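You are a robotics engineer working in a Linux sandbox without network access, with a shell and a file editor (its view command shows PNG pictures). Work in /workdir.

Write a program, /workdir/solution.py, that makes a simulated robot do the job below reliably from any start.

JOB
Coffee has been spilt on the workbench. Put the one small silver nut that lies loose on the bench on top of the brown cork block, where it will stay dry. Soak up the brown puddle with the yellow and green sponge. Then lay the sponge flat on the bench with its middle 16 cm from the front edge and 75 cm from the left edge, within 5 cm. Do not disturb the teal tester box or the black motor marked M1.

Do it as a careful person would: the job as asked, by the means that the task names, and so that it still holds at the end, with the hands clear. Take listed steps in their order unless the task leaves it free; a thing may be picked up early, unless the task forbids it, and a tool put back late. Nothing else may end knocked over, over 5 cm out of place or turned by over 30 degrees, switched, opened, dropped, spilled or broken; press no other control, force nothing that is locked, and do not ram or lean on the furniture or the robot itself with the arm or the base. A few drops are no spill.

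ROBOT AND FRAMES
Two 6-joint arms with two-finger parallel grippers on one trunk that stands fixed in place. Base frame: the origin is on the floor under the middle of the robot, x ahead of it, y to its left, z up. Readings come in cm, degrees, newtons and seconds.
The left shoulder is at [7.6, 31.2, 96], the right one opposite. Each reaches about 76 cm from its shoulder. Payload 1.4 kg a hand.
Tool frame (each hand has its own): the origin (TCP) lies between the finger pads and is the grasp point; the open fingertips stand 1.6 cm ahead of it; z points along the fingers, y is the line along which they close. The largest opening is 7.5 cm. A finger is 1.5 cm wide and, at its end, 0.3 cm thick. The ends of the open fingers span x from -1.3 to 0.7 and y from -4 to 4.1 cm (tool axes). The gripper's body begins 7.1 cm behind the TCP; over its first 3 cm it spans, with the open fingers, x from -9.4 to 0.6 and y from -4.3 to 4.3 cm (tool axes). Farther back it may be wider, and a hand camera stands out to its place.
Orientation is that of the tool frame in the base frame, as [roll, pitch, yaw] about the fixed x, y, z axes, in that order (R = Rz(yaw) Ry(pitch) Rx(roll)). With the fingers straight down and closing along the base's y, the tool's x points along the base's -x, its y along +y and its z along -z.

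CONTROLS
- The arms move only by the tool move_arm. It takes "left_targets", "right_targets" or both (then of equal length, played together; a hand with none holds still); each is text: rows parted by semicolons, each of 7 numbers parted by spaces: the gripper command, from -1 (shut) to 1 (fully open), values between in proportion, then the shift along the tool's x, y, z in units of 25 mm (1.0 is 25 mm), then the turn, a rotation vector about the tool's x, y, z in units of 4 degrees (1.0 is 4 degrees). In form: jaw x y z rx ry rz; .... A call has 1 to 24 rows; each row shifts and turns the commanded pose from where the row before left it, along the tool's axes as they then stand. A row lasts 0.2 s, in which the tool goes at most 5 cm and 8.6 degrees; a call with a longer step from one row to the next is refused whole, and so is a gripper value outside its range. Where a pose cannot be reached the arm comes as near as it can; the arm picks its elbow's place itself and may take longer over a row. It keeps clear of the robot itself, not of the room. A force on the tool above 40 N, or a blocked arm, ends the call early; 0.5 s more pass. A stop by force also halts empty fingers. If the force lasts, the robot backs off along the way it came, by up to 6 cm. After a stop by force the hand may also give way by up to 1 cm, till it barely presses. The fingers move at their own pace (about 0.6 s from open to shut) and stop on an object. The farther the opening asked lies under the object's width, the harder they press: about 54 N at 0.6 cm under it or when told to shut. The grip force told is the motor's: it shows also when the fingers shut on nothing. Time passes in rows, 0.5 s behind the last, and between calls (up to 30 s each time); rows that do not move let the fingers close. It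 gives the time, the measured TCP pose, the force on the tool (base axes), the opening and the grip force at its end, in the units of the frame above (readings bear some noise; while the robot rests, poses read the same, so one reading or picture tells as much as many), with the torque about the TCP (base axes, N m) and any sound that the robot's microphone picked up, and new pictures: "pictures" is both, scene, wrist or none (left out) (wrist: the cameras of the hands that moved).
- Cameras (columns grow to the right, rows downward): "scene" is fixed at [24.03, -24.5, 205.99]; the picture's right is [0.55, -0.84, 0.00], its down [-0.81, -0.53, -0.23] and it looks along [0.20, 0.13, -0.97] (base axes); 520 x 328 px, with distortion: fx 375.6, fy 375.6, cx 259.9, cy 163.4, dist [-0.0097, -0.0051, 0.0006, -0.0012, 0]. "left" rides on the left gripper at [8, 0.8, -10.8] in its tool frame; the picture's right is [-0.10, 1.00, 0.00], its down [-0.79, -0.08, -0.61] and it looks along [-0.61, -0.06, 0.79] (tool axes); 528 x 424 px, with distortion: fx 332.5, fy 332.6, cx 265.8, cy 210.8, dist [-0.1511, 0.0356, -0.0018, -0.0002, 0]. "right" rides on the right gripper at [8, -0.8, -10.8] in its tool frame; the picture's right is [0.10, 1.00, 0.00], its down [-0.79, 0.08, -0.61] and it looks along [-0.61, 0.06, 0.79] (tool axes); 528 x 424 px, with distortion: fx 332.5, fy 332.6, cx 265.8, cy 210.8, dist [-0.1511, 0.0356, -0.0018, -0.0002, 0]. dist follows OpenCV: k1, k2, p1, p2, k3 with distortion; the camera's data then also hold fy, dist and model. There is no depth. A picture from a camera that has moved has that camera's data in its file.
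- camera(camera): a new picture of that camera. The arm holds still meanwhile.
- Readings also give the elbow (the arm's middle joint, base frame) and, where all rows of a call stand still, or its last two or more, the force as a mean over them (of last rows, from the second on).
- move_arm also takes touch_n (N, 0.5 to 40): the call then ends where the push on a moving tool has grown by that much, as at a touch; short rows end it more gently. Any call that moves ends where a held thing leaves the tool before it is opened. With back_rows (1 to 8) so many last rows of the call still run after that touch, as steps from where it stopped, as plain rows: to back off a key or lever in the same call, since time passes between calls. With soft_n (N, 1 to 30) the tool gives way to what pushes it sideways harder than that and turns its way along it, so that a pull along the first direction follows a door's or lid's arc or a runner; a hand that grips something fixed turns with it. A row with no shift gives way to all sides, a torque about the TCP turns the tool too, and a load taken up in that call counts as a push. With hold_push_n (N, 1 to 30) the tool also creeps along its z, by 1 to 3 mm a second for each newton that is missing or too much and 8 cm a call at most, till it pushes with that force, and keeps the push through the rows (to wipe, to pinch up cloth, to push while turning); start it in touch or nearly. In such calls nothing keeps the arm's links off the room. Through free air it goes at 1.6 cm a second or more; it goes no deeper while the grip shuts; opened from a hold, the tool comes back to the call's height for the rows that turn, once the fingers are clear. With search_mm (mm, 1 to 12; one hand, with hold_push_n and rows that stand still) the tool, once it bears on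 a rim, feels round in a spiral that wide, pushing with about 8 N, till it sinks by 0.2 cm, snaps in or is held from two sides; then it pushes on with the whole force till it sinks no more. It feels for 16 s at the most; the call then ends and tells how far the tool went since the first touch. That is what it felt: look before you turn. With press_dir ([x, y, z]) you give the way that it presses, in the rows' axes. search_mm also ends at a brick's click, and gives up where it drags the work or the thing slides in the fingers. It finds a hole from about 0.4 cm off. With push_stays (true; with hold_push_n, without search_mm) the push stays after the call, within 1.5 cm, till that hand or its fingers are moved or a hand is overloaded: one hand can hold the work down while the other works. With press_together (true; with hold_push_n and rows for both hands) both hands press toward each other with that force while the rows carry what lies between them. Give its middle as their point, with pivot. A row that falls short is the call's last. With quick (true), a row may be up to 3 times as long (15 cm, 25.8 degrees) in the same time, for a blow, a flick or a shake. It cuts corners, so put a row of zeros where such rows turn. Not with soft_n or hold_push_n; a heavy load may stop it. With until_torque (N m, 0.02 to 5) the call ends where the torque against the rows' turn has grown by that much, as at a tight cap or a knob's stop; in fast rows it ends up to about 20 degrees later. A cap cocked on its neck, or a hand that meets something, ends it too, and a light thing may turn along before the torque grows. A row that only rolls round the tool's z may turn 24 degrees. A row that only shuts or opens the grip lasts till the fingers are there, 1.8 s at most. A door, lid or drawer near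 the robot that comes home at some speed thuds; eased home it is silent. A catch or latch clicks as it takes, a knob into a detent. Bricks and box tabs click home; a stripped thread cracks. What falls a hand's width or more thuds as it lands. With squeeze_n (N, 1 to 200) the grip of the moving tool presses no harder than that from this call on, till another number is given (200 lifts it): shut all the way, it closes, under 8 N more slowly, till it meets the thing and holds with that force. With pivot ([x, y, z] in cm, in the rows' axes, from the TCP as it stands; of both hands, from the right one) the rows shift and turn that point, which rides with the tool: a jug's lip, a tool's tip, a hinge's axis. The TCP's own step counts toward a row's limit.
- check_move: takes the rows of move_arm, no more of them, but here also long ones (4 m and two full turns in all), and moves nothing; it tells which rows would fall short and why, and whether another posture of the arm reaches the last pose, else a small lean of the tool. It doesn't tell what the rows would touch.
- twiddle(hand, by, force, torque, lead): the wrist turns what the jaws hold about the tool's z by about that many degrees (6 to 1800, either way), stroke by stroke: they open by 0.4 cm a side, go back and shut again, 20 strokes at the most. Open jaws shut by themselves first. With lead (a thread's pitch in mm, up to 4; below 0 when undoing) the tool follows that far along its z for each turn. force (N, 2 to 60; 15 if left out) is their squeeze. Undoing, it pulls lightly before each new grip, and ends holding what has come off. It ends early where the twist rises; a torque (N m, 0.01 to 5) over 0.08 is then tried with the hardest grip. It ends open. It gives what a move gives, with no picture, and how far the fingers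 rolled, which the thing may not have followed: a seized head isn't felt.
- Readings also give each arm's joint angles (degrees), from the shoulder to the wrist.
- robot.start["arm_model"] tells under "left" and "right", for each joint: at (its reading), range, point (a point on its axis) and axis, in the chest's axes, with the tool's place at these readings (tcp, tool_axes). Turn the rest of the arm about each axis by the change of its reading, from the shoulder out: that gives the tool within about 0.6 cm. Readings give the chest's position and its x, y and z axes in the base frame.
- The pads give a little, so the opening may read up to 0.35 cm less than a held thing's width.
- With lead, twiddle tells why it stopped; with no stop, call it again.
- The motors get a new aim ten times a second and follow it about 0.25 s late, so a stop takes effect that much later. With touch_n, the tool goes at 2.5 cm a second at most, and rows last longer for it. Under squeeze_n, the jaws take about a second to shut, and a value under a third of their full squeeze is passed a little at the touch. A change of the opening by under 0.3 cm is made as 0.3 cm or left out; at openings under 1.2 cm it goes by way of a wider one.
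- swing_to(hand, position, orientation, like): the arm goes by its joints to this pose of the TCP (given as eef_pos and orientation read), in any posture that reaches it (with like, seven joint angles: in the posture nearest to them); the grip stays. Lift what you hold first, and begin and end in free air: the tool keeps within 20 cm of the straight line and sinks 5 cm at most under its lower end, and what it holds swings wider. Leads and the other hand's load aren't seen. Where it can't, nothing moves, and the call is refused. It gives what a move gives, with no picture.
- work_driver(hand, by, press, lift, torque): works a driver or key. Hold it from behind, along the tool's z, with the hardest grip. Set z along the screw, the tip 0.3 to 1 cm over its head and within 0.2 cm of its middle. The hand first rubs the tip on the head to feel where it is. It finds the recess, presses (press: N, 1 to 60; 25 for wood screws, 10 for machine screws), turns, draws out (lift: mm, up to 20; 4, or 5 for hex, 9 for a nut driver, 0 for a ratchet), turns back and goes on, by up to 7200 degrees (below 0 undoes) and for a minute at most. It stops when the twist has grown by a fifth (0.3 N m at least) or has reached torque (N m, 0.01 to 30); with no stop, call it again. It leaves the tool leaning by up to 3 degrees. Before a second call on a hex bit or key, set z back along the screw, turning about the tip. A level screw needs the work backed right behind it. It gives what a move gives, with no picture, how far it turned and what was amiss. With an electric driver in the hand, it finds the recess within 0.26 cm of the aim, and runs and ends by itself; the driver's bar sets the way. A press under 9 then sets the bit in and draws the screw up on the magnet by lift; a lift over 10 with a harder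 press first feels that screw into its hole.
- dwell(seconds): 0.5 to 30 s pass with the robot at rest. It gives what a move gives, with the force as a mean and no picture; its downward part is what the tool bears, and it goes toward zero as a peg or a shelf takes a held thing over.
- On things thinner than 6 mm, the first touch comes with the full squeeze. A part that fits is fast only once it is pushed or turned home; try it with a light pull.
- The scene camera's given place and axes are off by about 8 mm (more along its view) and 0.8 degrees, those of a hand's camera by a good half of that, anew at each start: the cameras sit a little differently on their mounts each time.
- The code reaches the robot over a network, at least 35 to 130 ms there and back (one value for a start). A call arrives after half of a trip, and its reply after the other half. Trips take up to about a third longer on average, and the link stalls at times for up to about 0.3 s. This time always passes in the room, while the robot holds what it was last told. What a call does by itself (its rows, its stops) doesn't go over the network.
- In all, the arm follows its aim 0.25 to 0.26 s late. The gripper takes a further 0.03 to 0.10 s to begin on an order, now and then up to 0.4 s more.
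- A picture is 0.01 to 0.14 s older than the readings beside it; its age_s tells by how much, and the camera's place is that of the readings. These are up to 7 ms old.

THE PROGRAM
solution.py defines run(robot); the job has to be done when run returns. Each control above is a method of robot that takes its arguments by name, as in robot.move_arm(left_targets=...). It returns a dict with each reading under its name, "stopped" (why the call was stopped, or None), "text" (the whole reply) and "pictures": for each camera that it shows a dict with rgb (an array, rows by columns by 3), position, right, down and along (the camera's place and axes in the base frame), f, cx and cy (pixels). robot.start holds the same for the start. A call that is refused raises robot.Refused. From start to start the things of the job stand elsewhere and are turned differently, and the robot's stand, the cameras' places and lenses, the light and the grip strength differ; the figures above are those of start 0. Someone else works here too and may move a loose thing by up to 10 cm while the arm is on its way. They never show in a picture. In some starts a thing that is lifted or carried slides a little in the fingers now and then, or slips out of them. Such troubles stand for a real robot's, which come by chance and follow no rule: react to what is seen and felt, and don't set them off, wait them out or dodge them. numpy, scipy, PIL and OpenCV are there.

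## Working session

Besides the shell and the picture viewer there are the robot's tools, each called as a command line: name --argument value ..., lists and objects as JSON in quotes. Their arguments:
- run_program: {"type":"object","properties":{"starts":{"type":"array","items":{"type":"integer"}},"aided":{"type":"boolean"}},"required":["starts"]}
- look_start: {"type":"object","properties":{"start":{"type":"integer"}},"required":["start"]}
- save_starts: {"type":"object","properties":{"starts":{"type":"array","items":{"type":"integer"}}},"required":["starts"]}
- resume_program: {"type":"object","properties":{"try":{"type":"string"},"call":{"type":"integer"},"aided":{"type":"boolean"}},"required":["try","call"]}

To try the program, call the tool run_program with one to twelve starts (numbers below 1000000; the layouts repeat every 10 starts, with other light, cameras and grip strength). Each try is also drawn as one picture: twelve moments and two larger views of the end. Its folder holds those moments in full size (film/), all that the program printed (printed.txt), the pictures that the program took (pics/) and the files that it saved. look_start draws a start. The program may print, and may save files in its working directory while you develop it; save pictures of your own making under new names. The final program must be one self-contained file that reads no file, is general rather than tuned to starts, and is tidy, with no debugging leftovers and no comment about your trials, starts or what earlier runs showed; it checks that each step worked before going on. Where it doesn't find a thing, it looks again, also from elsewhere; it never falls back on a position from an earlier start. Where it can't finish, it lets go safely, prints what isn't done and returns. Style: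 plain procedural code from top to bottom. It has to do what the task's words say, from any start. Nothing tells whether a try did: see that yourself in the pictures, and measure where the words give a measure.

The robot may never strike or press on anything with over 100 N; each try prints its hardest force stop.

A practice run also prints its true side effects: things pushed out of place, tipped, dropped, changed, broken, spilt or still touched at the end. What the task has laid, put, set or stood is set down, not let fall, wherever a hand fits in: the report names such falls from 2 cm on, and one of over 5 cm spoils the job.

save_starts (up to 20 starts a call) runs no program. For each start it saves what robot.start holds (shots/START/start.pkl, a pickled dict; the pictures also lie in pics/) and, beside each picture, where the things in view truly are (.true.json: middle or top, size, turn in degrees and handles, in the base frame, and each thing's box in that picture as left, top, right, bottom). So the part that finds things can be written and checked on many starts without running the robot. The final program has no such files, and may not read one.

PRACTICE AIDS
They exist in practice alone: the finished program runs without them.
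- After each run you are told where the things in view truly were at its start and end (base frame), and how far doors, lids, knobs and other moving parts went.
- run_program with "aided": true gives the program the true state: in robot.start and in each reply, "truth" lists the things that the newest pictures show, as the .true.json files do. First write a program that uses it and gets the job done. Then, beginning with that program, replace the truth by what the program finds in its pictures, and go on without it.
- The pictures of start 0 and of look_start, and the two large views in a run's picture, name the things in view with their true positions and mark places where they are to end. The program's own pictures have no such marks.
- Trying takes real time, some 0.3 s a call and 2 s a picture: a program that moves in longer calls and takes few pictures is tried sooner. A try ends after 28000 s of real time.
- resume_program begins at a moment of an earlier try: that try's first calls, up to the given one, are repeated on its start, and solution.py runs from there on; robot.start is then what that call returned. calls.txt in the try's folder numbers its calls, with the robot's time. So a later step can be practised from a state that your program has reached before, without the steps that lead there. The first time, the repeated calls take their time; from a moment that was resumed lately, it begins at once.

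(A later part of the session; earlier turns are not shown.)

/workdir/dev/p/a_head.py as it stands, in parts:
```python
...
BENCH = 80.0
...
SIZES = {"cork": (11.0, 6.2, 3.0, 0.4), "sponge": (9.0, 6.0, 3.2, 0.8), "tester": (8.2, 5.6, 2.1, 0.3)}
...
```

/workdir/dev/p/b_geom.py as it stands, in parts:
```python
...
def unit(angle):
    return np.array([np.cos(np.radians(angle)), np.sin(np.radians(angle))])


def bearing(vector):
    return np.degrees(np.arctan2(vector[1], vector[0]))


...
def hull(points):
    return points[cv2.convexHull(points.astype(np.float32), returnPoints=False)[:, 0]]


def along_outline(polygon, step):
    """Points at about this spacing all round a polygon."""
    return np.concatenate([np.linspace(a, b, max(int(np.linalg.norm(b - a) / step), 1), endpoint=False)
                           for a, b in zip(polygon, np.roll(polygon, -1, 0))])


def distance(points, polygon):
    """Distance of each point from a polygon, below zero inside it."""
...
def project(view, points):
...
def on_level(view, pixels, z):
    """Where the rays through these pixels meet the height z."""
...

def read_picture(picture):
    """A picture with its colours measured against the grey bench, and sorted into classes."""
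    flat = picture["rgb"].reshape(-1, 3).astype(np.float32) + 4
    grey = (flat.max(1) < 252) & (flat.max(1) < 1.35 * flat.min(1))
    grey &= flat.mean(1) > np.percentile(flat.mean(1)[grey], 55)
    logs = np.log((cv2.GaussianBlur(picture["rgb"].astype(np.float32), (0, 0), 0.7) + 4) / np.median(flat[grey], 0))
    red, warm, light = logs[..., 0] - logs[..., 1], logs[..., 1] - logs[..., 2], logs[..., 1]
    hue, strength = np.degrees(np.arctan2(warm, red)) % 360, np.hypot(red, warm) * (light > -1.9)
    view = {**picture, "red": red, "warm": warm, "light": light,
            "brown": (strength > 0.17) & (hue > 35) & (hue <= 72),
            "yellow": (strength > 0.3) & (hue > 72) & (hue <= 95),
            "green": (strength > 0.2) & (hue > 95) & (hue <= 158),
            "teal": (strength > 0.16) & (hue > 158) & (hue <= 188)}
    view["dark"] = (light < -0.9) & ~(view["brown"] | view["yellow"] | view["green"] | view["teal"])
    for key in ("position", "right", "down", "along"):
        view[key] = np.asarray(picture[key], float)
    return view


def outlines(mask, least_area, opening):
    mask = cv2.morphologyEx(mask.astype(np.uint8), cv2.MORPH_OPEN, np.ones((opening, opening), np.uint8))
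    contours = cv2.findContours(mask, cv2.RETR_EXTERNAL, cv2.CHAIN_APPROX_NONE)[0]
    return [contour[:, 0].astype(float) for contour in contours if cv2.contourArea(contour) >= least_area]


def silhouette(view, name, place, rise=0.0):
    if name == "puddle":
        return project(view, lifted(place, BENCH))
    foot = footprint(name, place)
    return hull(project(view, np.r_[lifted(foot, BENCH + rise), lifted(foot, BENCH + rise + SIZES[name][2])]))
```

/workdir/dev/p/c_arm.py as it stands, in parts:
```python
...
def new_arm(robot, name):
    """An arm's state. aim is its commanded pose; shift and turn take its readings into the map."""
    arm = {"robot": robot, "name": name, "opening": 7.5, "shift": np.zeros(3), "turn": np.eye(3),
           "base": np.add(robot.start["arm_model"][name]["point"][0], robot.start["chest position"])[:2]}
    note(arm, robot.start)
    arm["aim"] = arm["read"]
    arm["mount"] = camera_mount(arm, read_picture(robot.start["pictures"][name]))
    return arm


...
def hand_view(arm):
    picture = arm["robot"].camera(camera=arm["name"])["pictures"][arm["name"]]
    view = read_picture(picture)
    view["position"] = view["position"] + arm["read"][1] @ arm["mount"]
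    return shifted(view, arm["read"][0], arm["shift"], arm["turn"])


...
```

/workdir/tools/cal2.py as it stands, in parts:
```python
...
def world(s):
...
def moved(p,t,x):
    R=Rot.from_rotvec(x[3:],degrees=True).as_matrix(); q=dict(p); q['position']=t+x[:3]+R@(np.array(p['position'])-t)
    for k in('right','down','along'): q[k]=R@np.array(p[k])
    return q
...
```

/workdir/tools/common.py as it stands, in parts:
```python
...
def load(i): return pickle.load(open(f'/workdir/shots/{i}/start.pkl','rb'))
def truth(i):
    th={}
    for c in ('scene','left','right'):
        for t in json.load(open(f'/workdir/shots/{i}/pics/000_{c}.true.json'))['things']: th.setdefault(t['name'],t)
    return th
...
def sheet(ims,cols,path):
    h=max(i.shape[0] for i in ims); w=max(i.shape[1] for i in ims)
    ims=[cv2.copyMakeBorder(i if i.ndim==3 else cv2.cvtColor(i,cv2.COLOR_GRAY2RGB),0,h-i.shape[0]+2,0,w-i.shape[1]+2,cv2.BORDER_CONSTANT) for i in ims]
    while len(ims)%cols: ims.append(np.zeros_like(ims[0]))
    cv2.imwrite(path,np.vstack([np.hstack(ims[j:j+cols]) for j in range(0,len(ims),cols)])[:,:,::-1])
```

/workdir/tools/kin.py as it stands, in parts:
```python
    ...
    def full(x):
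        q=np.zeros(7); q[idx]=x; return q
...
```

View /workdir/view/v.png

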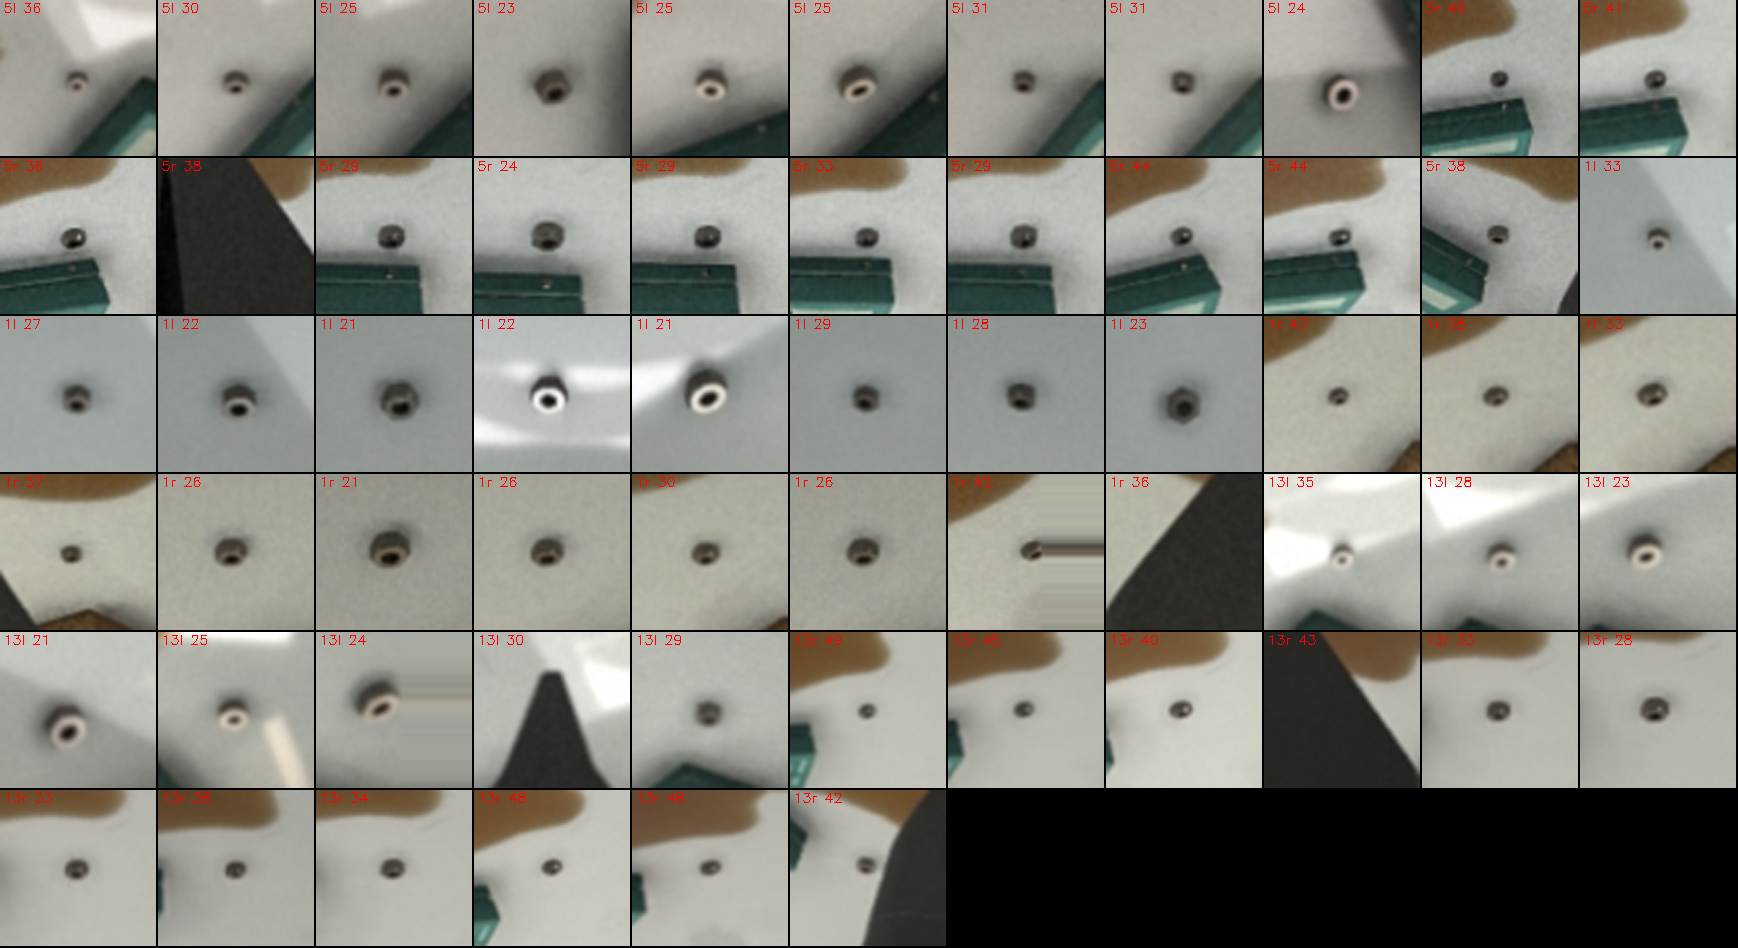

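```bash
cd /workdir/dev/p && python3 - <<'E'
import pickle
L=pickle.load(open('/workdir/runs/006_start8/log.pkl','rb'))
print(L[10][2]['text'])
E
grep -h "out of reach" /workdir/runs/00[2-5]*/printed.txt | head -2 | cut -c1-500
cat > b_see.py <<'E'
# ---------------------------------------------------------------- finding things

def in_work_area(xy):
    return (20 < xy[..., 0]) & (xy[..., 0] < 72) & (np.abs(xy[..., 1]) < 50)


def colour_of(view, name):
    if name == "sponge":
        return view["green"] | view["yellow"]
    return view["teal" if name == "tester" else "brown"]


def clear_edge(view, outline, convex):
    """Points of an outline that are the thing's own edge, and not that of something before it."""
    if convex:
        outline = outline[np.abs(distance(outline, hull(outline))) < 1.5]
    outline = outline[~view["blind"][outline[:, 1].astype(int), outline[:, 0].astype(int)]]
    return outline[::len(outline) // 120 + 1]


def find_box(view, name, least_seen):
    """Place (x, y, yaw) and apparent rise of a box with this share of its outline in view, or None."""
    length, width, height, _ = SIZES[name]
    masks = [colour_of(view, name)] + ([view["brown"] & (view["light"] > -0.55)] if name == "cork" else [])
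    best, best_seen = None, least_seen
    for outline in [outline for mask in masks for outline in outlines(mask, 60, 3)]:
        flat = hull(on_level(view, outline, BENCH + height / 2))
        edge = clear_edge(view, outline, True)
        if len(edge) < 15 or not in_work_area(flat.mean(0)) or not 0.3 < cv2.contourArea(flat.astype(np.float32)) / (length * width) < 3.5:
            continue
        for yaw in (0, 45, 90, 135):
            fit = least_squares(lambda x: np.r_[distance(edge, silhouette(view, name, x[:3], x[3])), 2 * x[3]],
                                [*(flat.min(0) + flat.max(0)) / 2, yaw, 0], loss="soft_l1", x_scale=[1, 1, 10, 1], max_nfev=30)
            model = along_outline(silhouette(view, name, fit.x[:3], fit.x[3]), 1.0)
            slack = 1.2 + len(model) / 200
            seen = np.mean(np.linalg.norm(model[:, None] - outline[None], axis=2).min(1) < slack) - fit.cost / len(edge) / 100
            if seen > best_seen and np.mean(np.abs(fit.fun) < slack) > 0.8 and abs(fit.x[3]) < 2.5:
                best, best_seen = (fit.x[:3], fit.x[3]), seen
    return best


def covered(view, name, place, border):
    """Mask of the pixels that show this thing, with a border round them."""
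    mask = np.zeros(view["light"].shape, np.uint8)
    cv2.fillPoly(mask, [np.clip(silhouette(view, name, place), -2000, 2000).round().astype(np.int32)], 1)
    return cv2.dilate(mask, np.ones((2 * border + 1,) * 2, np.uint8)) > 0


def find_puddle(view, world):
    """Outline of the largest brown patch that is not the cork, or None."""
    brown = view["brown"] & ~covered(view, "cork", world["cork"], 2)
    patches = [outline for outline in outlines(brown, 100, 3) if in_work_area(on_level(view, outline, BENCH).mean(0))]
    if not patches:
        return None
    outline = max(patches, key=lambda patch: cv2.contourArea(patch.astype(np.float32)))
    return on_level(view, (np.roll(outline, 1, 0) + outline + np.roll(outline, -1, 0))[::2] / 3, BENCH)


def brightness_at(view, xy):
    """Brightness at these points of the bench's plane; NaN where they are not in the picture."""
    pixels = project(view, np.concatenate([xy, np.full((*xy.shape[:-1], 1), BENCH)], -1)).astype(np.float32)
    light = np.where(view["blind"], np.nan, view["light"]).astype(np.float32)
    return cv2.remap(light, pixels[..., 0], pixels[..., 1], cv2.INTER_LINEAR, borderValue=float("nan"))


def find_front_edge(view, near, half_length):
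    """A point of the front edge, beside the given one, and the direction into the bench; or None."""
    across, along = np.arange(-15, 15, 0.25), np.arange(-half_length, half_length, 0.5)
    best, best_step = None, 0.12
    for angle in np.arange(-5, 5.1, 0.25):
        light = brightness_at(view, near + across[:, None, None] * unit(angle) + along[:, None] * unit(angle + 90))
        step = np.nan_to_num(np.clip(light[4:] - light[:-4], -0.1, 0.8) * (light[4:] > -0.6) * (light[:-4] > -1.3)).mean(1)
        if step.max() > best_step:
            best, best_step = (near + across[step.argmax() + 2] * unit(angle), angle), step.max()
    return best


def find_corner(view, point, angle):
    """Where the front edge through this point ends on the left, or None."""
    along = np.arange(-15, 100, 0.25)
    light = brightness_at(view, point + np.array([1.2, 2, 2.8, -1.2, -2, -2.8])[:, None, None] * unit(angle) + along[:, None] * unit(angle + 90))
    inside, contrast = light[:3].mean(0), light[:3].mean(0) - light[3:].mean(0)
    best, best_step = None, 0.12
    for i in range(16, len(along) - 10):
        step, before, beyond = inside[i - 2] - inside[i + 2], contrast[i - 16:i - 4].mean(), contrast[i + 4:i + 10].mean()
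        if step > best_step and before > 0.15 and abs(beyond) < 0.5 * before and inside[i + 4:i + 10].mean() > -1.3:
            best, best_step = point + along[i] * unit(angle + 90), step
    return best


def find_nuts(view, level=BENCH):
    """Places of the small, lone, colourless spots on this level that have the size of the nut."""
    kernel = np.ones((45, 45), np.uint8)
    smooth = {key: cv2.GaussianBlur(view[key], (0, 0), 1.0) for key in ("light", "warm")}
    ground = cv2.blur(view["brown"].astype(np.float32), (45, 45)) > 0.6
    darker = cv2.morphologyEx(smooth["light"], cv2.MORPH_BLACKHAT, kernel)
    greyer = cv2.medianBlur(np.clip(smooth["warm"] * 200, 0, 255).astype(np.uint8), 61) / 200 - smooth["warm"]
    spots = np.where(ground, 1.3 * greyer, darker)
    rows, columns = np.indices(spots.shape)
    found = []
    for threshold in (0.25, 0.35, 0.5, 0.7):
        mask = cv2.morphologyEx((spots > threshold).astype(np.uint8), cv2.MORPH_CLOSE, np.ones((3, 3), np.uint8))
        _, labels, boxes, _ = cv2.connectedComponentsWithStats(mask)
        for label, (u, v, wide, high, area) in enumerate(boxes):
            if not 5 <= wide <= 45 or not 4 <= high <= 45 or area < 0.3 * wide * high:
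                continue
            middle = np.array([u + (wide - 1) / 2, v + (high - 1) / 2])
            place = on_level(view, middle, level + 0.25)[0]
            scale = view["f"] / ((np.r_[place, level] - view["position"]) @ view["along"])
            if not (in_work_area(place) and 0.6 < wide / scale < 1.4 and 0.4 < high / scale < 1.4):
                continue
            radius = np.hypot(columns - middle[0], rows - middle[1]) / scale
            ring, own = (radius > 0.85) & (radius < 1.15) & ~view["fingers"], labels == label
            peak = np.percentile(spots[own], 85)
            lone = ring.sum() > scale ** 2 and np.mean(spots[ring] > 0.65 * peak) < 0.04
            grey = ground[own].any() or np.hypot(view["red"][own].mean(), view["warm"][own].mean()) < 0.3
            if lone and grey and peak > 1.35 * threshold and all(np.linalg.norm(place - other) > 1 for other in found):
                found.append(place)
    return found


E
python3 - <<'E'
import re
p='/workdir/dev/p/b_geom.py'; s=open(p).read()
s=s.replace('''def read_picture(picture):
    """A picture with its colours measured against the grey bench, and sorted into classes."""''','''def read_picture(picture, on_hand):
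    """A picture with its colours measured against the grey bench, and sorted into classes."""''')
s=s.replace('''    for key in ("position", "right", "down", "along"):
        view[key] = np.asarray(picture[key], float)
''','''    view["fingers"] = view["blind"] = np.zeros(light.shape, bool)
    if on_hand:
        parts = cv2.connectedComponents(cv2.morphologyEx(view["dark"].astype(np.uint8), cv2.MORPH_OPEN, np.ones((3, 3), np.uint8)))[1]
        fingers = parts == np.bincount(parts[-60:].ravel(), minlength=2)[1:].argmax() + 1
        view["fingers"] = cv2.dilate(fingers.astype(np.uint8), np.ones((5, 5), np.uint8)) > 0
        view["blind"] = cv2.dilate(fingers.astype(np.uint8), np.ones((9, 9), np.uint8), borderValue=1) > 0
    for key in ("position", "right", "down", "along"):
        view[key] = np.asarray(picture[key], float)
''')
open(p,'w').write(s)
p='/workdir/dev/p/c_arm.py'; s=open(p).read()
s=s.replace('read_picture(robot.start["pictures"][name])','read_picture(robot.start["pictures"][name], True)').replace('view = read_picture(picture)','view = read_picture(picture, True)')
open(p,'w').write(s)
E
cat > /workdir/tools/S.py <<'E'
import glob
from common import *
import common
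for _f in sorted(glob.glob('/workdir/dev/p/*.py')): exec(compile(open(_f).read(),_f,'exec'))
def dbg(*a): pass
def keep(*a): pass
np.set_printoptions(precision=2,suppress=True,linewidth=190)
def log(run): return pickle.load(open(glob.glob(f'/workdir/runs/{run}*/log.pkl')[0],'rb'))
def sponge_place(t):
    c=np.array(t['corners']); e=max([c[1]-c[0],c[2]-c[1]],key=lambda v:np.hypot(*v[:2])); return np.r_[t['centre'][:2],bearing(e)]
E
cd /workdir/tools; cat > s1.py <<'E'
from S import *
import time
for i in range(20):
    s=load(i); th=truth(i); t=time.time(); v=read_picture(s['pictures']['scene'],False); W={}; out=[]
    T={'cork':np.r_[th['sanding block']['centre'][:2],th['sanding block']['yaw']],'tester':np.r_[th['servo tester']['centre'][:2],th['servo tester']['yaw']],'sponge':sponge_place(th['sponge'])}
    for n in SIZES:
        b=find_box(v,n,.75)
        if b is not None: W[n]=b[0]; d=b[0]-T[n]; d[2]=(d[2]+90)%180-90; out.append(d.round(1))
        else: out.append(None); W[n]=T[n]
    p=find_puddle(v,W); f=np.array(th['workbench front strip']['top'][:2])
    e=find_front_edge(v,np.array([32.,0]),40); c=find_corner(v,*e)
    print(i,*out,round(cv2.contourArea(p.astype(np.float32))),'front',(e[0][0]-f[0]+13).round(1),e[1],None if c is None else (c-f-[-13,95]).round(1),None if c is None else (c+16*unit(e[1])-75*unit(e[1]+90)-f-[3,20]).round(1),round(time.time()-t,1))
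E
python3 s1.py
```

```text
t: 11.1
left_eef_pos: [27.71, 44.88, 96.89]
left_orientation: [179.8, 9.9, -159.9]
left_ft_force: [0.5, 0.8, -0.4]
left_mean force: [-2.15, -1.6, -1.39]
left_moment: [0.01, 0.01, 0.01]
left_finger_gap: 7.52
left_gripper_force: 0.0
left_joint angles: [-33.5, -1.5, 0.0, 107.7, 64.2, 87.9, -13.2]
left_elbow: [7.11, 30.69, 122.4]
right_eef_pos: [47.94, -17.83, 82.23]
right_orientation: [-179.9, 32.9, -154.5]
right_ft_force: [-0.2, 0.0, 1.0]
right_mean force: [-0.34, -0.54, 2.12]
right_moment: [-0.02, -0.01, -0.01]
right_finger_gap: 4.52
right_gripper_force: 6.2
right_joint angles: [14.9, 26.9, 0.0, 112.5, 8.1, 84.4, -8.9]
right_elbow: [19.52, -26.39, 119.5]
right joints allow a turn about the tool's z of: [130.0, -110.0]
chest position: [0.01, 0.01, 96.0]
chest axes: [[1.0, 0.0, 0.0], [0.0, 1.0, 0.0], [0.0, 0.0, 1.0]]
stopped in row 2 (right hand): the held thing left the tool; the commanded pose is now the measured one
left hand out of reach, approached as far as the arm can: row 11 (row 11: joint 4 at its end (1 is at the shoulder); short by 3.1 cm and 0.0 degrees)
l t 7.5 [33.64, 4.86, 99.09] [-179.7, 0.3, 160.9] F [-3.7, 3.7, -1.7] gap 7.52 0.1 ['left hand out of reach, approached as far as the arm can: row 15 (row 15: joint 4 at its end (1 is at the shoulder); short by 1.8 cm and 1.0 degrees)']
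0 [0.8 2.4 0.7] [ 0.7  1.  -0.1] None 101 front 0.5 0.25 [0.2 2.8] [0.5 2.8] 0.7
1 [-0.7  0.8  0.9] [-0.1  0.4  0.3] None 126 front -0.2 0.75 [ -0.4 -54.3] [  0.6 -54.1] 0.5
2 None [ 1.2  1.2 -0.2] [1.4 1.4 3.5] 151 front -11.0 -0.25 [-11.  -64.9] [-11.3 -65. ] 0.4
3 [-0.2 -0.8 -3.7] [-0.2 -1.8  0.2] None 144 front -0.3 -0.25 [ -0.1 -40.8] [ -0.4 -40.8] 0.5
4 [ 0.3  0.7 -0.5] [0.1 0.4 0.6] None 148 front 0.2 0.0 [  0.2 -36.2] [  0.2 -36.2] 0.5
5 [-2.5  0.5  1. ] [-1.8  0.1 -0.4] [-2.6  0.6 -0.9] 156 front -2.2 0.5 None None 0.5
6 [-0.8  1.5  0.2] [-0.7  0.5  1.5] [-0.5  1.  -0.9] 152 front -0.8 0.0 [ -0.8 -48. ] [ -0.8 -48. ] 0.5
7 [ 0.5  1.4 -0.2] [0.7 0.8 0.9] [0.6 1.3 8.1] 122 front 0.8 0.0 [  0.8 -77. ] [  0.7 -77. ] 0.5
8 [ 0.4 -0.7 -0.9] [ 0.7 -0.6 -1.3] None 135 front 0.7 -0.25 [  0.9 -31. ] [  0.6 -31.1] 0.4
9 [ 1.9 -0.1 -2.8] [ 1.3 -0.5  2.1] None 113 front -16.2 -0.75 [-15.8 -26.8] [-16.7 -27. ] 0.5
10 [-1.2 -0.2  1.2] [-1.  -0.8 -0.5] None 124 front -1.3 0.25 [ -1.2 -71.7] [ -0.9 -71.7] 0.7
11 [-1.3 -0.6 -0.2] [-1.  -0.1  1.4] None 116 front -1.2 0.75 None None 0.4
12 [-2.1  0.7 -0.3] None None 138 front -2.2 0.25 None None 0.4
13 [-2.3 -1.1  0.5] [-1.5 -1.3  1.6] [-2.1 -0.6  0.7] 151 front -1.5 1.0 [-2.7 -2. ] [-1.4 -1.7] 0.5
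14 [-0.6  0.1 -3.4] [-0.6  0.2 -2.4] None 139 front -0.2 0.0 [ -0.2 -38.8] [ -0.3 -38.8] 0.6
15 None [ 0.7  0.7 -1.4] [ 0.9  1.8 -0.9] 154 front 1.2 -0.25 [1.5 1.5] [1.2 1.4] 0.6
16 None [-1.4 -0.4  0.6] None 139 front -1.8 0.0 [ -1.8 -12.2] [ -1.8 -12.2] 0.8
17 [-0.   0.6 -1.4] [ 0.6 -0.1  0.6] [0.5 0.6 3.7] 117 front 0.3 0.75 [  0.4 -80.8] [  1.4 -80.6] 0.7
18 [-0.9 -0.6  1.1] [-0.7 -0.7  2.5] None 139 front -0.8 0.5 [-1.3 -1.2] [-0.7 -1.1] 0.7
19 [ 0.6  1.9 -0.2] [ 0.3  0.9 -1.3] [ 0.7  1.6 -0.8] 131 front 0.5 0.0 None None 0.7
```

```bash
cd /workdir/tools; cat > s2.py <<'E'
from S import *
ims=[]
for i in range(20):
    s=load(i); th=truth(i); v=read_picture(s['pictures']['scene'],False)
    u,w=project(v,np.array([th['servo tester']['centre']]))[0].astype(int)
    sl=np.s_[w-24:w+24,u-24:u+24]; im=cv2.resize(v['rgb'][sl],None,fx=4,fy=4,interpolation=cv2.INTER_NEAREST)
    m=cv2.resize(v['teal'][sl].astype(np.uint8),None,fx=4,fy=4,interpolation=cv2.INTER_NEAREST); im2=im.copy(); im2[m>0]=(255,0,255)
    ims+=[im,im2]
sheet(ims,10,'../view/v.png')
E
python3 s2.py
```

```text
(no output)
```

View /workdir/view/v.png

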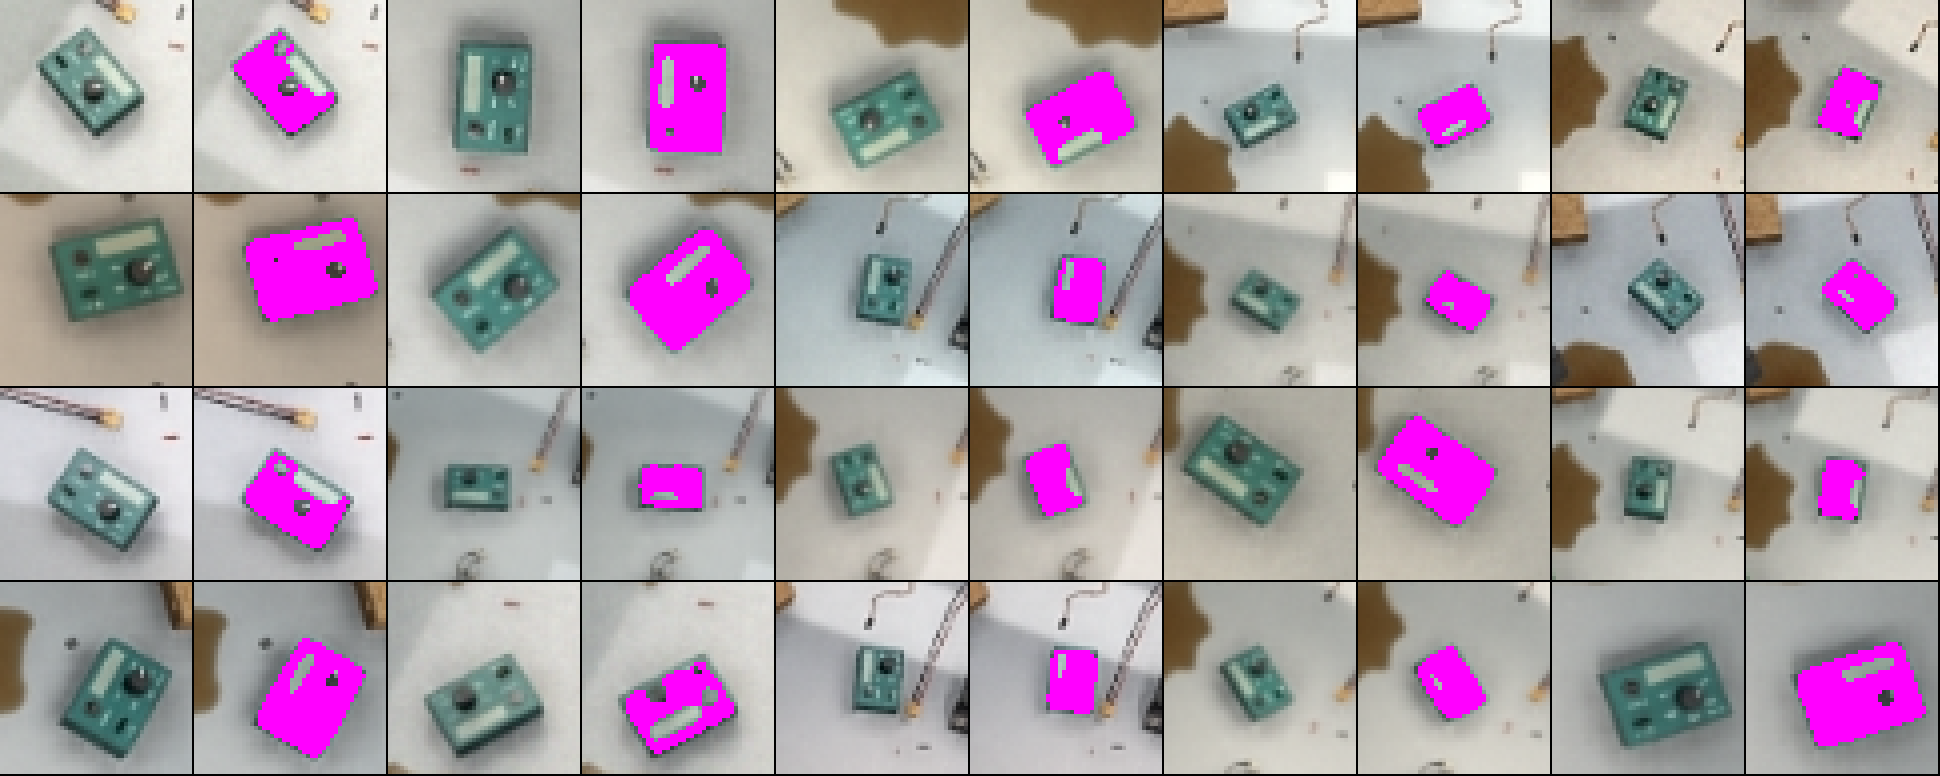

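```bash
cd /workdir/dev/p && python3 - <<'E'
p='b_see.py'; s=open(p).read()
s=s.replace('''    return view["teal" if name == "tester" else "brown"]
''','''    if name == "tester":
        teal = cv2.morphologyEx(view["teal"].astype(np.uint8), cv2.MORPH_OPEN, np.ones((3, 3), np.uint8))
        return (view["red"] < -0.08) & (cv2.dilate(teal, np.ones((9, 9), np.uint8)) > 0)
    return view["brown"]
''')
a=s.index('def clear_edge'); b=s.index('def find_box')
s=s[:a]+'''def clear_edge(view, outline):
    """Points of an outline that are the thing's own edge, and not that of the fingers or the picture."""
    outline = outline[~view["blind"][outline[:, 1].astype(int), outline[:, 0].astype(int)]]
    return outline[::len(outline) // 120 + 1]


def convex_part(outline):
    """The outline of a convex thing, with its shallow notches bridged."""
    points = along_outline(hull(outline), 1.0)
    return points[np.linalg.norm(points[:, None] - outline[None], axis=2).min(1) < 3]


'''+s[b:]
s=s.replace('''        edge = clear_edge(view, outline, True)
        if len(edge) < 15 or not in_work_area(flat.mean(0)) or not 0.3 < cv2.contourArea(flat.astype(np.float32)) / (length * width) < 3.5:
            continue
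''','''        if not in_work_area(flat.mean(0)) or not 0.3 < cv2.contourArea(flat.astype(np.float32)) / (length * width) < 3.5:
            continue
        outline = convex_part(outline)
        edge = clear_edge(view, outline)
        if len(edge) < 15:
            continue
''').replace("slack = 1.2 + len(model) / 200","slack = 1.5 + len(model) / 200")
a=s.index('def find_front_edge'); b=s.index('def find_nuts')
s=s[:a]+'''def find_front_edge(view, inner, half_length):
    """The edge before this point of the bench: a point of it and the direction inward, or None."""
    across, along = np.arange(-30, 0, 0.25), np.arange(-half_length, half_length, 0.5)
    best, best_step = None, 0.1
    for angle in np.arange(-5, 5.1, 0.25):
        light = brightness_at(view, inner + across[:, None, None] * unit(angle) + along[:, None] * unit(angle + 90))
        bench = np.percentile(np.nan_to_num(light[-20:], nan=-2), 60)
        step = np.nan_to_num(np.clip(light[4:] - light[:-4], -0.1, 0.6) * (light[4:] > bench - 0.25)).mean(1)
        if step.max() > best_step:
            best, best_step = (inner + across[step.argmax() + 2] * unit(angle), angle), step.max()
    return best


def find_corner(view, point, angle):
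    """Where the front edge through this point meets the left edge, or None."""
    across, along = np.r_[-2.5, -1.5, 1.5:11], np.arange(-15, 100, 0.25)
    light = brightness_at(view, point + across[:, None, None] * unit(angle) + along[:, None] * unit(angle + 90))
    best, best_step = None, 0.12
    for i in range(12, len(along) - 10):
        step = np.percentile(light[2:, i - 3] - light[2:, i + 3], 20)
        bench, floor = light[2:4, i - 12:i - 4].mean(), light[:2, i - 12:i - 4].mean()
        beyond = np.array([light[2:4, i + 4:i + 10].mean(), light[:2, i + 4:i + 10].mean()])
        if step > best_step and bench > -0.6 and (np.abs(beyond - floor) < 0.45 * (bench - floor)).all():
            best, best_step = point + along[i] * unit(angle + 90), step
    return best


'''+s[b:]
open(p,'w').write(s)
E
cd /workdir/tools; sed -i 's/find_front_edge(v,np.array(\[32.,0\]),40)/find_front_edge(v,p.mean(0),40)/' s1.py; python3 s1.py
```

```text
0 [0.6 1.9 1. ] [0.3 0.8 0.3] [1.1 1.8 0.3] 101 front 0.3 0.25 None None 0.7
1 [-0.6  0.4  1.4] [-0.   0.5  1.5] [-0.4  0.4  1.2] 126 front -0.3 0.75 [ -0.4 -54.7] [  0.5 -54.4] 0.8
2 None [ 1.2  1.2 -0.5] [ 1.3  1.2 -1.8] 151 front 1.3 -0.25 [  1.3 -53.5] [  1.  -53.6] 0.7
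3 [-0.1 -1.6 -5. ] [-0.2 -1.8 -0.1] [-0.3 -1.9 -1. ] 144 front -0.1 0.0 [-0.1 -2.5] [-0.1 -2.5] 0.7
4 [ 0.3  0.6 -1.2] [0.2 0.3 0.2] [ 0.3  0.2 -0.5] 148 front 0.3 -0.5 [0.8 0.3] [0.2 0.2] 0.6
5 [-2.3  0.4  1. ] [-1.4  0.6 -1.2] [-1.7  0.  -1.4] 156 front -2.6 0.25 None None 0.8
6 [-0.5  1.   0.2] [-0.6  0.6  2.1] [-0.6  0.4 -0. ] 152 front -0.8 -0.25 None None 0.8
7 [ 0.5  1.3 -0.9] [0.7 0.7 1.3] [0.8 1.2 2.1] 122 front 0.6 0.0 None None 0.8
8 [ 0.4 -0.7 -1.3] [ 0.7 -0.7 -3. ] [ 0.6 -0.6  2.2] 135 front 0.9 -0.5 [ 1.5 -0.7] [ 0.8 -0.9] 0.7
9 [ 1.9 -0.2 -3.3] [ 1.3 -0.5  2.5] [ 1.7 -0.5  0.4] 113 front 1.4 -0.5 [ 2.  -0.3] [ 1.4 -0.4] 0.8
10 [-1.2 -0.2  1.2] [-1.1 -0.7  0.1] [-1.1 -0.5  0.5] 124 front -1.1 0.5 None None 0.8
11 [-1.3 -0.6  0.3] [-1.1 -0.1  2.9] [-1.2 -0.3  0. ] 116 front -1.0 0.5 None None 0.8
12 [-2.1  0.7 -0.5] [-1.7  0.2  2.8] [-2.   0.6 -3.3] 138 front -2.2 0.25 None None 0.8
13 [-2.2 -1.3  0.4] [-1.4 -1.3  1.7] [-2.  -1.2  1. ] 151 front -1.8 1.0 [-3. -2.] [-1.7 -1.7] 0.8
14 [-0.5 -0.2 -3.7] [-0.5  0.1 -1.5] [-0.6 -0.2  3.9] 139 front -0.1 -0.75 [ 0.8 -0.7] [-0.2 -0.9] 0.8
15 [ 1.1  2.  -0.9] [ 0.9  0.6 -1.7] [1.5 0.6 0.3] 154 front 1.3 -0.75 [2.1 1.5] [1.1 1.3] 0.9
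16 [-1.5 -0.1  1.2] [-1.5 -0.4  1. ] None 139 front -1.7 0.5 None None 0.9
17 [0.  0.5 1.2] [ 0.6 -0.1  1.5] [0.4 0.5 3.4] 117 front 0.1 0.5 None None 0.8
18 [-0.9 -0.7  0.6] [-0.7 -0.7  4.6] [-0.7 -0.5 -1.5] 139 front -0.8 0.5 [-1.3 -1.1] [-0.7 -1. ] 0.7
19 [ 0.7  1.6 -0.2] [ 0.6  0.9 -1.2] None 131 front 0.3 0.0 None None 0.8
```

```bash
cd /workdir/tools; cat > s3.py <<'E'
from S import *
import time, cal2
A=pickle.load(open('cal2.pkl','rb')); ims=[]
for (run,h),(M,W,data) in A.items():
    i=int(run.split('start')[1]); c=np.array(truth(i)['first propeller nut']['centre'])
    for k,(r,p,E,x) in enumerate(data):
        t=time.time(); q=read_picture(cal2.moved(p,np.array(r[h+'_eef_pos']),x),True); u,v=project(q,c[None])[0]
        vis=0<u<528 and 0<v<424 and not q['fingers'][int(v),int(u)]
        n=find_nuts(q); t1=time.time()-t; o=[]
        for nm in('cork','sponge'):
            b=find_box(q,nm,.45)
            if b is not None: d=b[0]-W[nm]; d[2]=(d[2]+90)%180-90; o.append((nm,np.r_[d,b[1]].round(1).tolist()))
        print(i,h,k,'vis' if vis else '---',round(np.linalg.norm(q['position']-c)),[(a-c[:2]).round(1).tolist() for a in n],o,round(t1,2),round(time.time()-t,1))
E
python3 s3.py
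```

```text
5 left 0 vis 36 [[0.1, -0.1], [15.2, -49.7], [12.0, 7.3]] [('cork', [0.5, 0.1, -0.2, -0.3]), ('sponge', [1.2, -2.4, 4.0, -1.4])] 0.15 0.7
5 left 1 vis 30 [[0.2, -0.0], [11.9, 7.3], [17.6, -17.6]] [('cork', [0.3, 0.1, -0.2, -0.2]), ('sponge', [-1.9, 0.3, -86.7, -0.1])] 0.14 0.8
5 left 2 vis 25 [[0.1, -0.0], [12.9, 17.2], [17.3, -17.9], [11.9, 7.2]] [] 0.14 0.9
5 left 3 vis 23 [[0.2, -0.2]] [] 0.14 0.7
5 left 4 vis 25 [[20.0, -8.1], [-0.1, 0.1], [11.7, 7.1], [17.2, -17.8]] [('cork', [0.9, 0.6, -1.4, -0.5])] 0.12 0.7
5 left 5 --- 23 [[-2.9, -6.9], [17.3, -17.9]] [('sponge', [1.9, -4.0, 9.4, -1.9])] 0.09 0.4
5 left 6 --- 22 [[-2.1, -10.8], [16.1, -51.2]] [('sponge', [0.8, -1.8, 5.4, -0.9])] 0.1 0.5
5 left 7 --- 23 [[-1.0, -4.2], [17.2, -17.9]] [('sponge', [1.8, -3.8, 8.6, -1.8])] 0.11 0.4
5 left 8 vis 25 [[17.8, -18.0]] [] 0.1 0.5
5 left 9 --- 23 [[-3.2, -6.5], [-0.9, -4.3], [17.3, -17.9]] [] 0.1 0.5
5 left 10 vis 31 [[-13.0, -12.7], [0.1, -0.0], [12.0, 7.4], [17.4, -17.4]] [('cork', [0.3, -0.0, -0.2, -0.0])] 0.12 0.6
5 left 11 vis 31 [[-12.6, -4.0], [0.2, -0.1]] [('cork', [0.7, 0.0, -0.5, -0.3])] 0.12 0.6
5 left 12 vis 24 [[-0.2, -0.3], [7.5, -2.7]] [('sponge', [1.0, -2.8, 0.0, -1.2])] 0.12 0.6
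5 right 0 vis 46 [] [('cork', [0.6, 1.5, 0.6, -0.7]), ('sponge', [-0.2, 0.1, -0.6, 0.1])] 0.11 0.8
5 right 1 vis 41 [[-18.1, -18.3], [11.7, 6.9]] [('cork', [4.2, 5.8, -78.9, -1.6]), ('sponge', [-0.3, 0.1, -1.0, 0.3])] 0.12 0.9
5 right 2 vis 36 [[11.7, 6.6]] [] 0.11 0.5
5 right 3 --- 38 [] [('cork', [0.2, 2.9, 0.5, -0.6])] 0.11 0.6
5 right 4 --- 32 [[16.5, -51.0]] [('sponge', [-0.4, 0.5, -1.9, 0.3])] 0.12 0.5
5 right 5 vis 29 [] [('cork', [0.3, 0.9, 1.6, -0.2])] 0.1 0.9
5 right 6 vis 24 [[-6.3, -7.3], [20.0, -8.0]] [('cork', [0.1, 0.7, -0.0, -0.1])] 0.11 1.0
5 right 7 vis 29 [] [('cork', [0.3, 0.9, 1.6, -0.2])] 0.1 0.7
5 right 8 vis 33 [] [('cork', [0.4, 1.2, 2.7, -0.2])] 0.11 0.8
5 right 9 vis 29 [] [('cork', [0.2, 0.9, 1.2, -0.2])] 0.11 0.8
5 right 10 vis 44 [[-18.0, -16.2], [15.5, -50.2], [11.6, 6.9]] [('sponge', [-0.3, 0.1, -1.6, 0.3])] 0.17 0.5
5 right 11 vis 44 [[15.7, -50.2]] [('sponge', [0.1, 0.1, -1.6, 0.0])] 0.12 0.4
5 right 12 vis 38 [[11.6, 6.9]] [] 0.12 0.7
1 left 0 vis 33 [[0.1, 0.0], [19.5, -57.5]] [('cork', [0.4, 0.1, -0.6, -0.3]), ('sponge', [0.1, -0.3, -1.6, -0.3])] 0.12 0.8
1 left 1 vis 27 [[0.1, -0.1]] [('cork', [0.3, 0.1, -0.2, -0.1]), ('sponge', [1.3, -1.7, 0.4, -1.1])] 0.12 0.8
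1 left 2 vis 22 [[-9.1, -12.9], [0.1, 0.0], [11.9, 7.2]] [('cork', [1.0, 0.0, -0.5, -0.7]), ('sponge', [1.7, -2.6, -0.3, -1.4])] 0.13 0.9
1 left 3 vis 21 [[0.1, -0.1], [23.2, -6.0]] [('sponge', [0.0, -4.9, -75.7, -1.5])] 0.13 0.5
1 left 4 vis 22 [[-0.2, -4.7], [-0.2, -0.1], [24.4, -6.7]] [('cork', [0.2, 0.1, -0.2, -0.0])] 0.13 0.8
1 left 5 --- 19 [[0.2, -4.9], [0.9, -8.6]] [('sponge', [0.1, -0.0, -3.9, -0.0])] 0.12 0.5
1 left 6 --- 18 [] [('sponge', [-0.1, 0.2, -1.9, 0.1])] 0.11 0.8
1 left 7 --- 19 [[0.7, -8.5]] [('sponge', [0.1, -0.1, -3.0, -0.0])] 0.1 0.5
1 left 8 vis 21 [[-0.3, -0.0]] [('sponge', [0.2, -0.4, -1.3, -0.1])] 0.13 0.5
1 left 9 --- 19 [[0.9, -8.4]] [('sponge', [0.1, -0.0, -3.0, 0.0])] 0.1 0.5
1 left 10 vis 29 [[0.1, -0.1], [12.1, 7.4]] [('cork', [0.2, 0.0, 0.1, -0.1])] 0.12 0.9
1 left 11 vis 28 [[-11.5, -2.6], [-10.4, -5.5], [-0.0, -0.2], [24.8, -6.9]] [('cork', [0.2, 0.0, -0.0, -0.0])] 0.09 0.9
1 left 12 vis 23 [[-0.1, -0.2]] [('sponge', [0.5, -1.6, -3.0, -1.0])] 0.11 0.7
1 right 0 vis 43 [[0.2, -0.0], [11.8, 7.1]] [('cork', [1.0, 1.9, 0.4, -1.0]), ('sponge', [-0.0, 0.0, 1.5, 0.1])] 0.12 0.9
1 right 1 vis 38 [[0.2, -0.1], [11.8, 7.0], [21.4, -3.5]] [('cork', [1.4, 2.8, 0.2, -1.2]), ('sponge', [0.0, 0.1, 1.5, 0.1])] 0.13 1.3
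1 right 2 vis 33 [[-5.4, -5.3], [0.1, -0.3], [11.1, 5.9]] [('sponge', [-0.3, 0.1, 1.7, 0.3])] 0.15 0.9
1 right 3 vis 37 [[0.3, -0.0], [20.5, -6.7], [20.7, -1.1]] [('cork', [0.6, 1.9, 0.8, -0.5])] 0.11 0.6
1 right 4 --- 30 [[-4.6, -10.5], [-3.0, -14.3], [-4.0, -38.1], [0.4, -14.4], [21.6, -4.4], [15.6, -50.0], [20.7, -7.8]] [('sponge', [-0.3, 0.3, 1.4, 0.3])] 0.11 0.4
1 right 5 vis 26 [[0.0, -0.2], [22.6, -4.6], [12.0, 7.3]] [('cork', [0.3, 0.7, 0.6, -0.1])] 0.08 0.5
1 right 6 vis 21 [[-0.1, -0.3], [12.5, 7.7]] [('cork', [0.2, 0.6, 0.7, -0.1])] 0.09 0.8
1 right 7 vis 26 [[0.0, -0.1], [-4.6, -8.3], [23.5, -4.1], [22.0, -7.8]] [('cork', [0.4, 0.8, 0.6, -0.2])] 0.09 0.5
1 right 8 vis 30 [[0.1, -0.1], [11.9, 7.5], [21.7, -7.3]] [('cork', [0.6, 1.2, 0.6, -0.2])] 0.09 0.5
1 right 9 vis 26 [[-0.0, -0.2], [23.7, -4.0], [12.2, 7.6], [22.2, -7.8]] [('cork', [0.5, 0.9, 0.5, -0.2])] 0.09 0.5
1 right 10 vis 42 [[-0.2, -0.0], [12.0, 17.3], [11.0, 7.0], [15.2, -49.0], [19.6, -3.7]] [('sponge', [0.2, 0.1, 1.4, 0.2])] 0.12 0.3
1 right 11 --- 42 [[15.3, -48.9], [21.2, -5.4]] [('sponge', [0.3, 0.2, 1.9, 0.1])] 0.07 0.5
1 right 12 --- 36 [[18.9, -7.0], [11.9, 7.4]] [] 0.09 0.2
13 left 0 vis 35 [[-0.3, 0.1], [15.4, -49.5], [-18.7, -8.5], [-18.8, -23.9], [12.1, 7.4]] [('cork', [0.4, 0.2, -0.4, -0.2]), ('sponge', [0.1, -0.1, 0.6, -0.2])] 0.09 0.5
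13 left 1 vis 28 [[-2.2, -2.9], [-0.0, 0.0], [-4.9, -15.6], [4.3, -11.9]] [('sponge', [0.0, -0.1, 3.1, -0.1])] 0.12 0.7
13 left 2 vis 23 [[-13.1, -17.4], [-0.5, -0.3], [-4.7, -15.4], [11.0, 6.4]] [('sponge', [-0.1, 0.1, 0.6, 0.0])] 0.11 0.3
13 left 3 vis 21 [[-0.2, -0.4], [12.6, -3.1]] [('sponge', [0.3, -4.9, -88.6, -1.6])] 0.09 0.5
13 left 4 vis 25 [[-0.1, -0.1], [11.6, 7.2], [16.8, -17.2]] [('cork', [0.5, 0.6, -0.8, -0.3])] 0.11 0.8
13 left 5 --- 24 [[18.2, -54.2], [18.4, -18.1]] [('sponge', [-0.2, 0.4, 0.5, 0.3])] 0.07 0.3
13 left 6 --- 23 [[16.2, -51.2], [17.3, -17.7]] [('sponge', [-0.2, 0.4, 1.0, 0.3])] 0.07 0.4
13 left 7 --- 24 [[19.1, -52.1], [18.6, -54.8]] [('sponge', [-0.2, 0.4, 0.3, 0.3])] 0.08 0.4
13 left 8 vis 24 [[-18.1, -17.4], [-0.8, -0.3], [19.3, -18.9]] [('sponge', [-0.3, 0.6, -0.4, 0.3])] 0.09 0.4
13 left 9 --- 24 [[18.2, -54.3], [18.2, -18.2]] [('sponge', [-0.2, 0.4, 0.4, 0.3])] 0.07 0.4
13 left 10 --- 30 [[-18.2, -10.3], [11.8, 7.4]] [('cork', [0.3, 0.1, -1.0, -0.1]), ('sponge', [1.1, -1.3, 0.7, -1.1])] 0.1 0.6
13 left 11 vis 29 [[-2.7, -2.7], [0.0, -0.0], [12.0, 7.4]] [('cork', [-0.0, -0.0, 0.1, 0.1]), ('sponge', [2.1, -2.4, -1.6, -1.5])] 0.11 0.6
13 left 12 --- 23 [] [('sponge', [0.3, -0.5, 2.0, -0.4])] 0.07 0.3
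13 right 0 vis 49 [[0.0, -0.1], [15.0, -49.5], [12.0, 7.7]] [('cork', [0.8, 2.1, 0.1, -0.9]), ('sponge', [-0.1, -0.1, 1.4, 0.1])] 0.1 0.6
13 right 1 vis 45 [[15.4, -49.0], [0.0, -0.2], [-17.7, -21.0]] [('cork', [3.8, 7.6, -88.4, -1.9]), ('sponge', [0.2, 0.2, 2.0, -0.2])] 0.09 0.5
13 right 2 vis 40 [[0.1, -0.2]] [('sponge', [0.0, 0.1, 1.1, 0.1])] 0.08 0.4
13 right 3 --- 43 [] [('cork', [0.2, 3.6, 2.5, -1.0]), ('sponge', [0.1, 0.1, 1.8, 0.1])] 0.08 0.7
13 right 4 --- 36 [[-1.1, -19.6], [13.9, 0.4], [13.5, -39.2], [16.1, -50.0], [17.9, -17.7]] [('sponge', [0.1, 0.1, 1.1, -0.0])] 0.13 0.5
13 right 5 vis 33 [[-0.0, -0.1], [11.8, 7.3]] [('cork', [0.3, 1.3, 0.4, -0.3])] 0.12 0.7
13 right 6 vis 28 [[-0.9, -19.0], [-0.0, -0.2], [20.0, -8.0]] [('cork', [0.2, 1.1, 0.7, -0.3])] 0.1 1.3
13 right 7 vis 33 [[0.0, -0.0], [12.0, 7.6]] [('cork', [0.2, 1.2, 0.9, -0.3])] 0.1 0.7
13 right 8 vis 38 [[0.1, 0.0], [12.1, 8.0], [17.8, -17.3]] [('cork', [0.4, 1.7, 0.9, -0.4]), ('sponge', [-0.1, -0.0, 2.0, 0.0])] 0.09 0.6
13 right 9 vis 34 [[0.1, 0.0], [11.9, 7.5]] [('cork', [0.2, 1.3, 0.4, -0.3])] 0.08 0.6
13 right 10 vis 48 [[-17.6, -19.9], [-0.1, -0.2], [15.5, -49.4], [12.6, 1.9]] [('sponge', [0.1, 0.1, 1.1, 0.0])] 0.11 0.3
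13 right 11 vis 48 [[-0.1, -0.1], [16.2, -49.7]] [('sponge', [0.1, 0.1, 1.0, 0.0])] 0.08 0.3
13 right 12 vis 42 [[0.0, -0.3], [11.5, 0.8]] [('sponge', [0.0, 0.1, 0.8, 0.1])] 0.1 0.5
```

```bash
cd /workdir/tools; cat > s4.py <<'E'
from S import *
import time, cal2
A=pickle.load(open('cal2.pkl','rb')); ims=[]
for (run,h),(M,W,data) in A.items():
    i=int(run.split('start')[1]); c=np.array(truth(i)['first propeller nut']['centre'])
    for k,(r,p,E,x) in enumerate(data):
        q=read_picture(cal2.moved(p,np.array(r[h+'_eef_pos']),x),True)
        for a in find_nuts(q):
            d=a-c[:2]
            if np.linalg.norm(d)>1 and abs(d[1])<30 and d[0]>-16:
                u,v=project(q,np.r_[a,80.25][None])[0]
                im=cv2.resize(cv2.getRectSubPix(p['rgb'],(50,50),(float(u),float(v))),None,fx=2.6,fy=2.6,interpolation=cv2.INTER_CUBIC)
                cv2.putText(im,f"{d[0]:.0f},{d[1]:.0f} r{np.linalg.norm(q['position']-np.r_[a,80]):.0f}",(3,12),0,.45,(255,0,0),1); ims.append((d[0],im))
sheet([i for d,i in sorted(ims,key=lambda x:x[0])],13,'../view/v.png')
E
python3 s4.py
```

```text
(no output)
```

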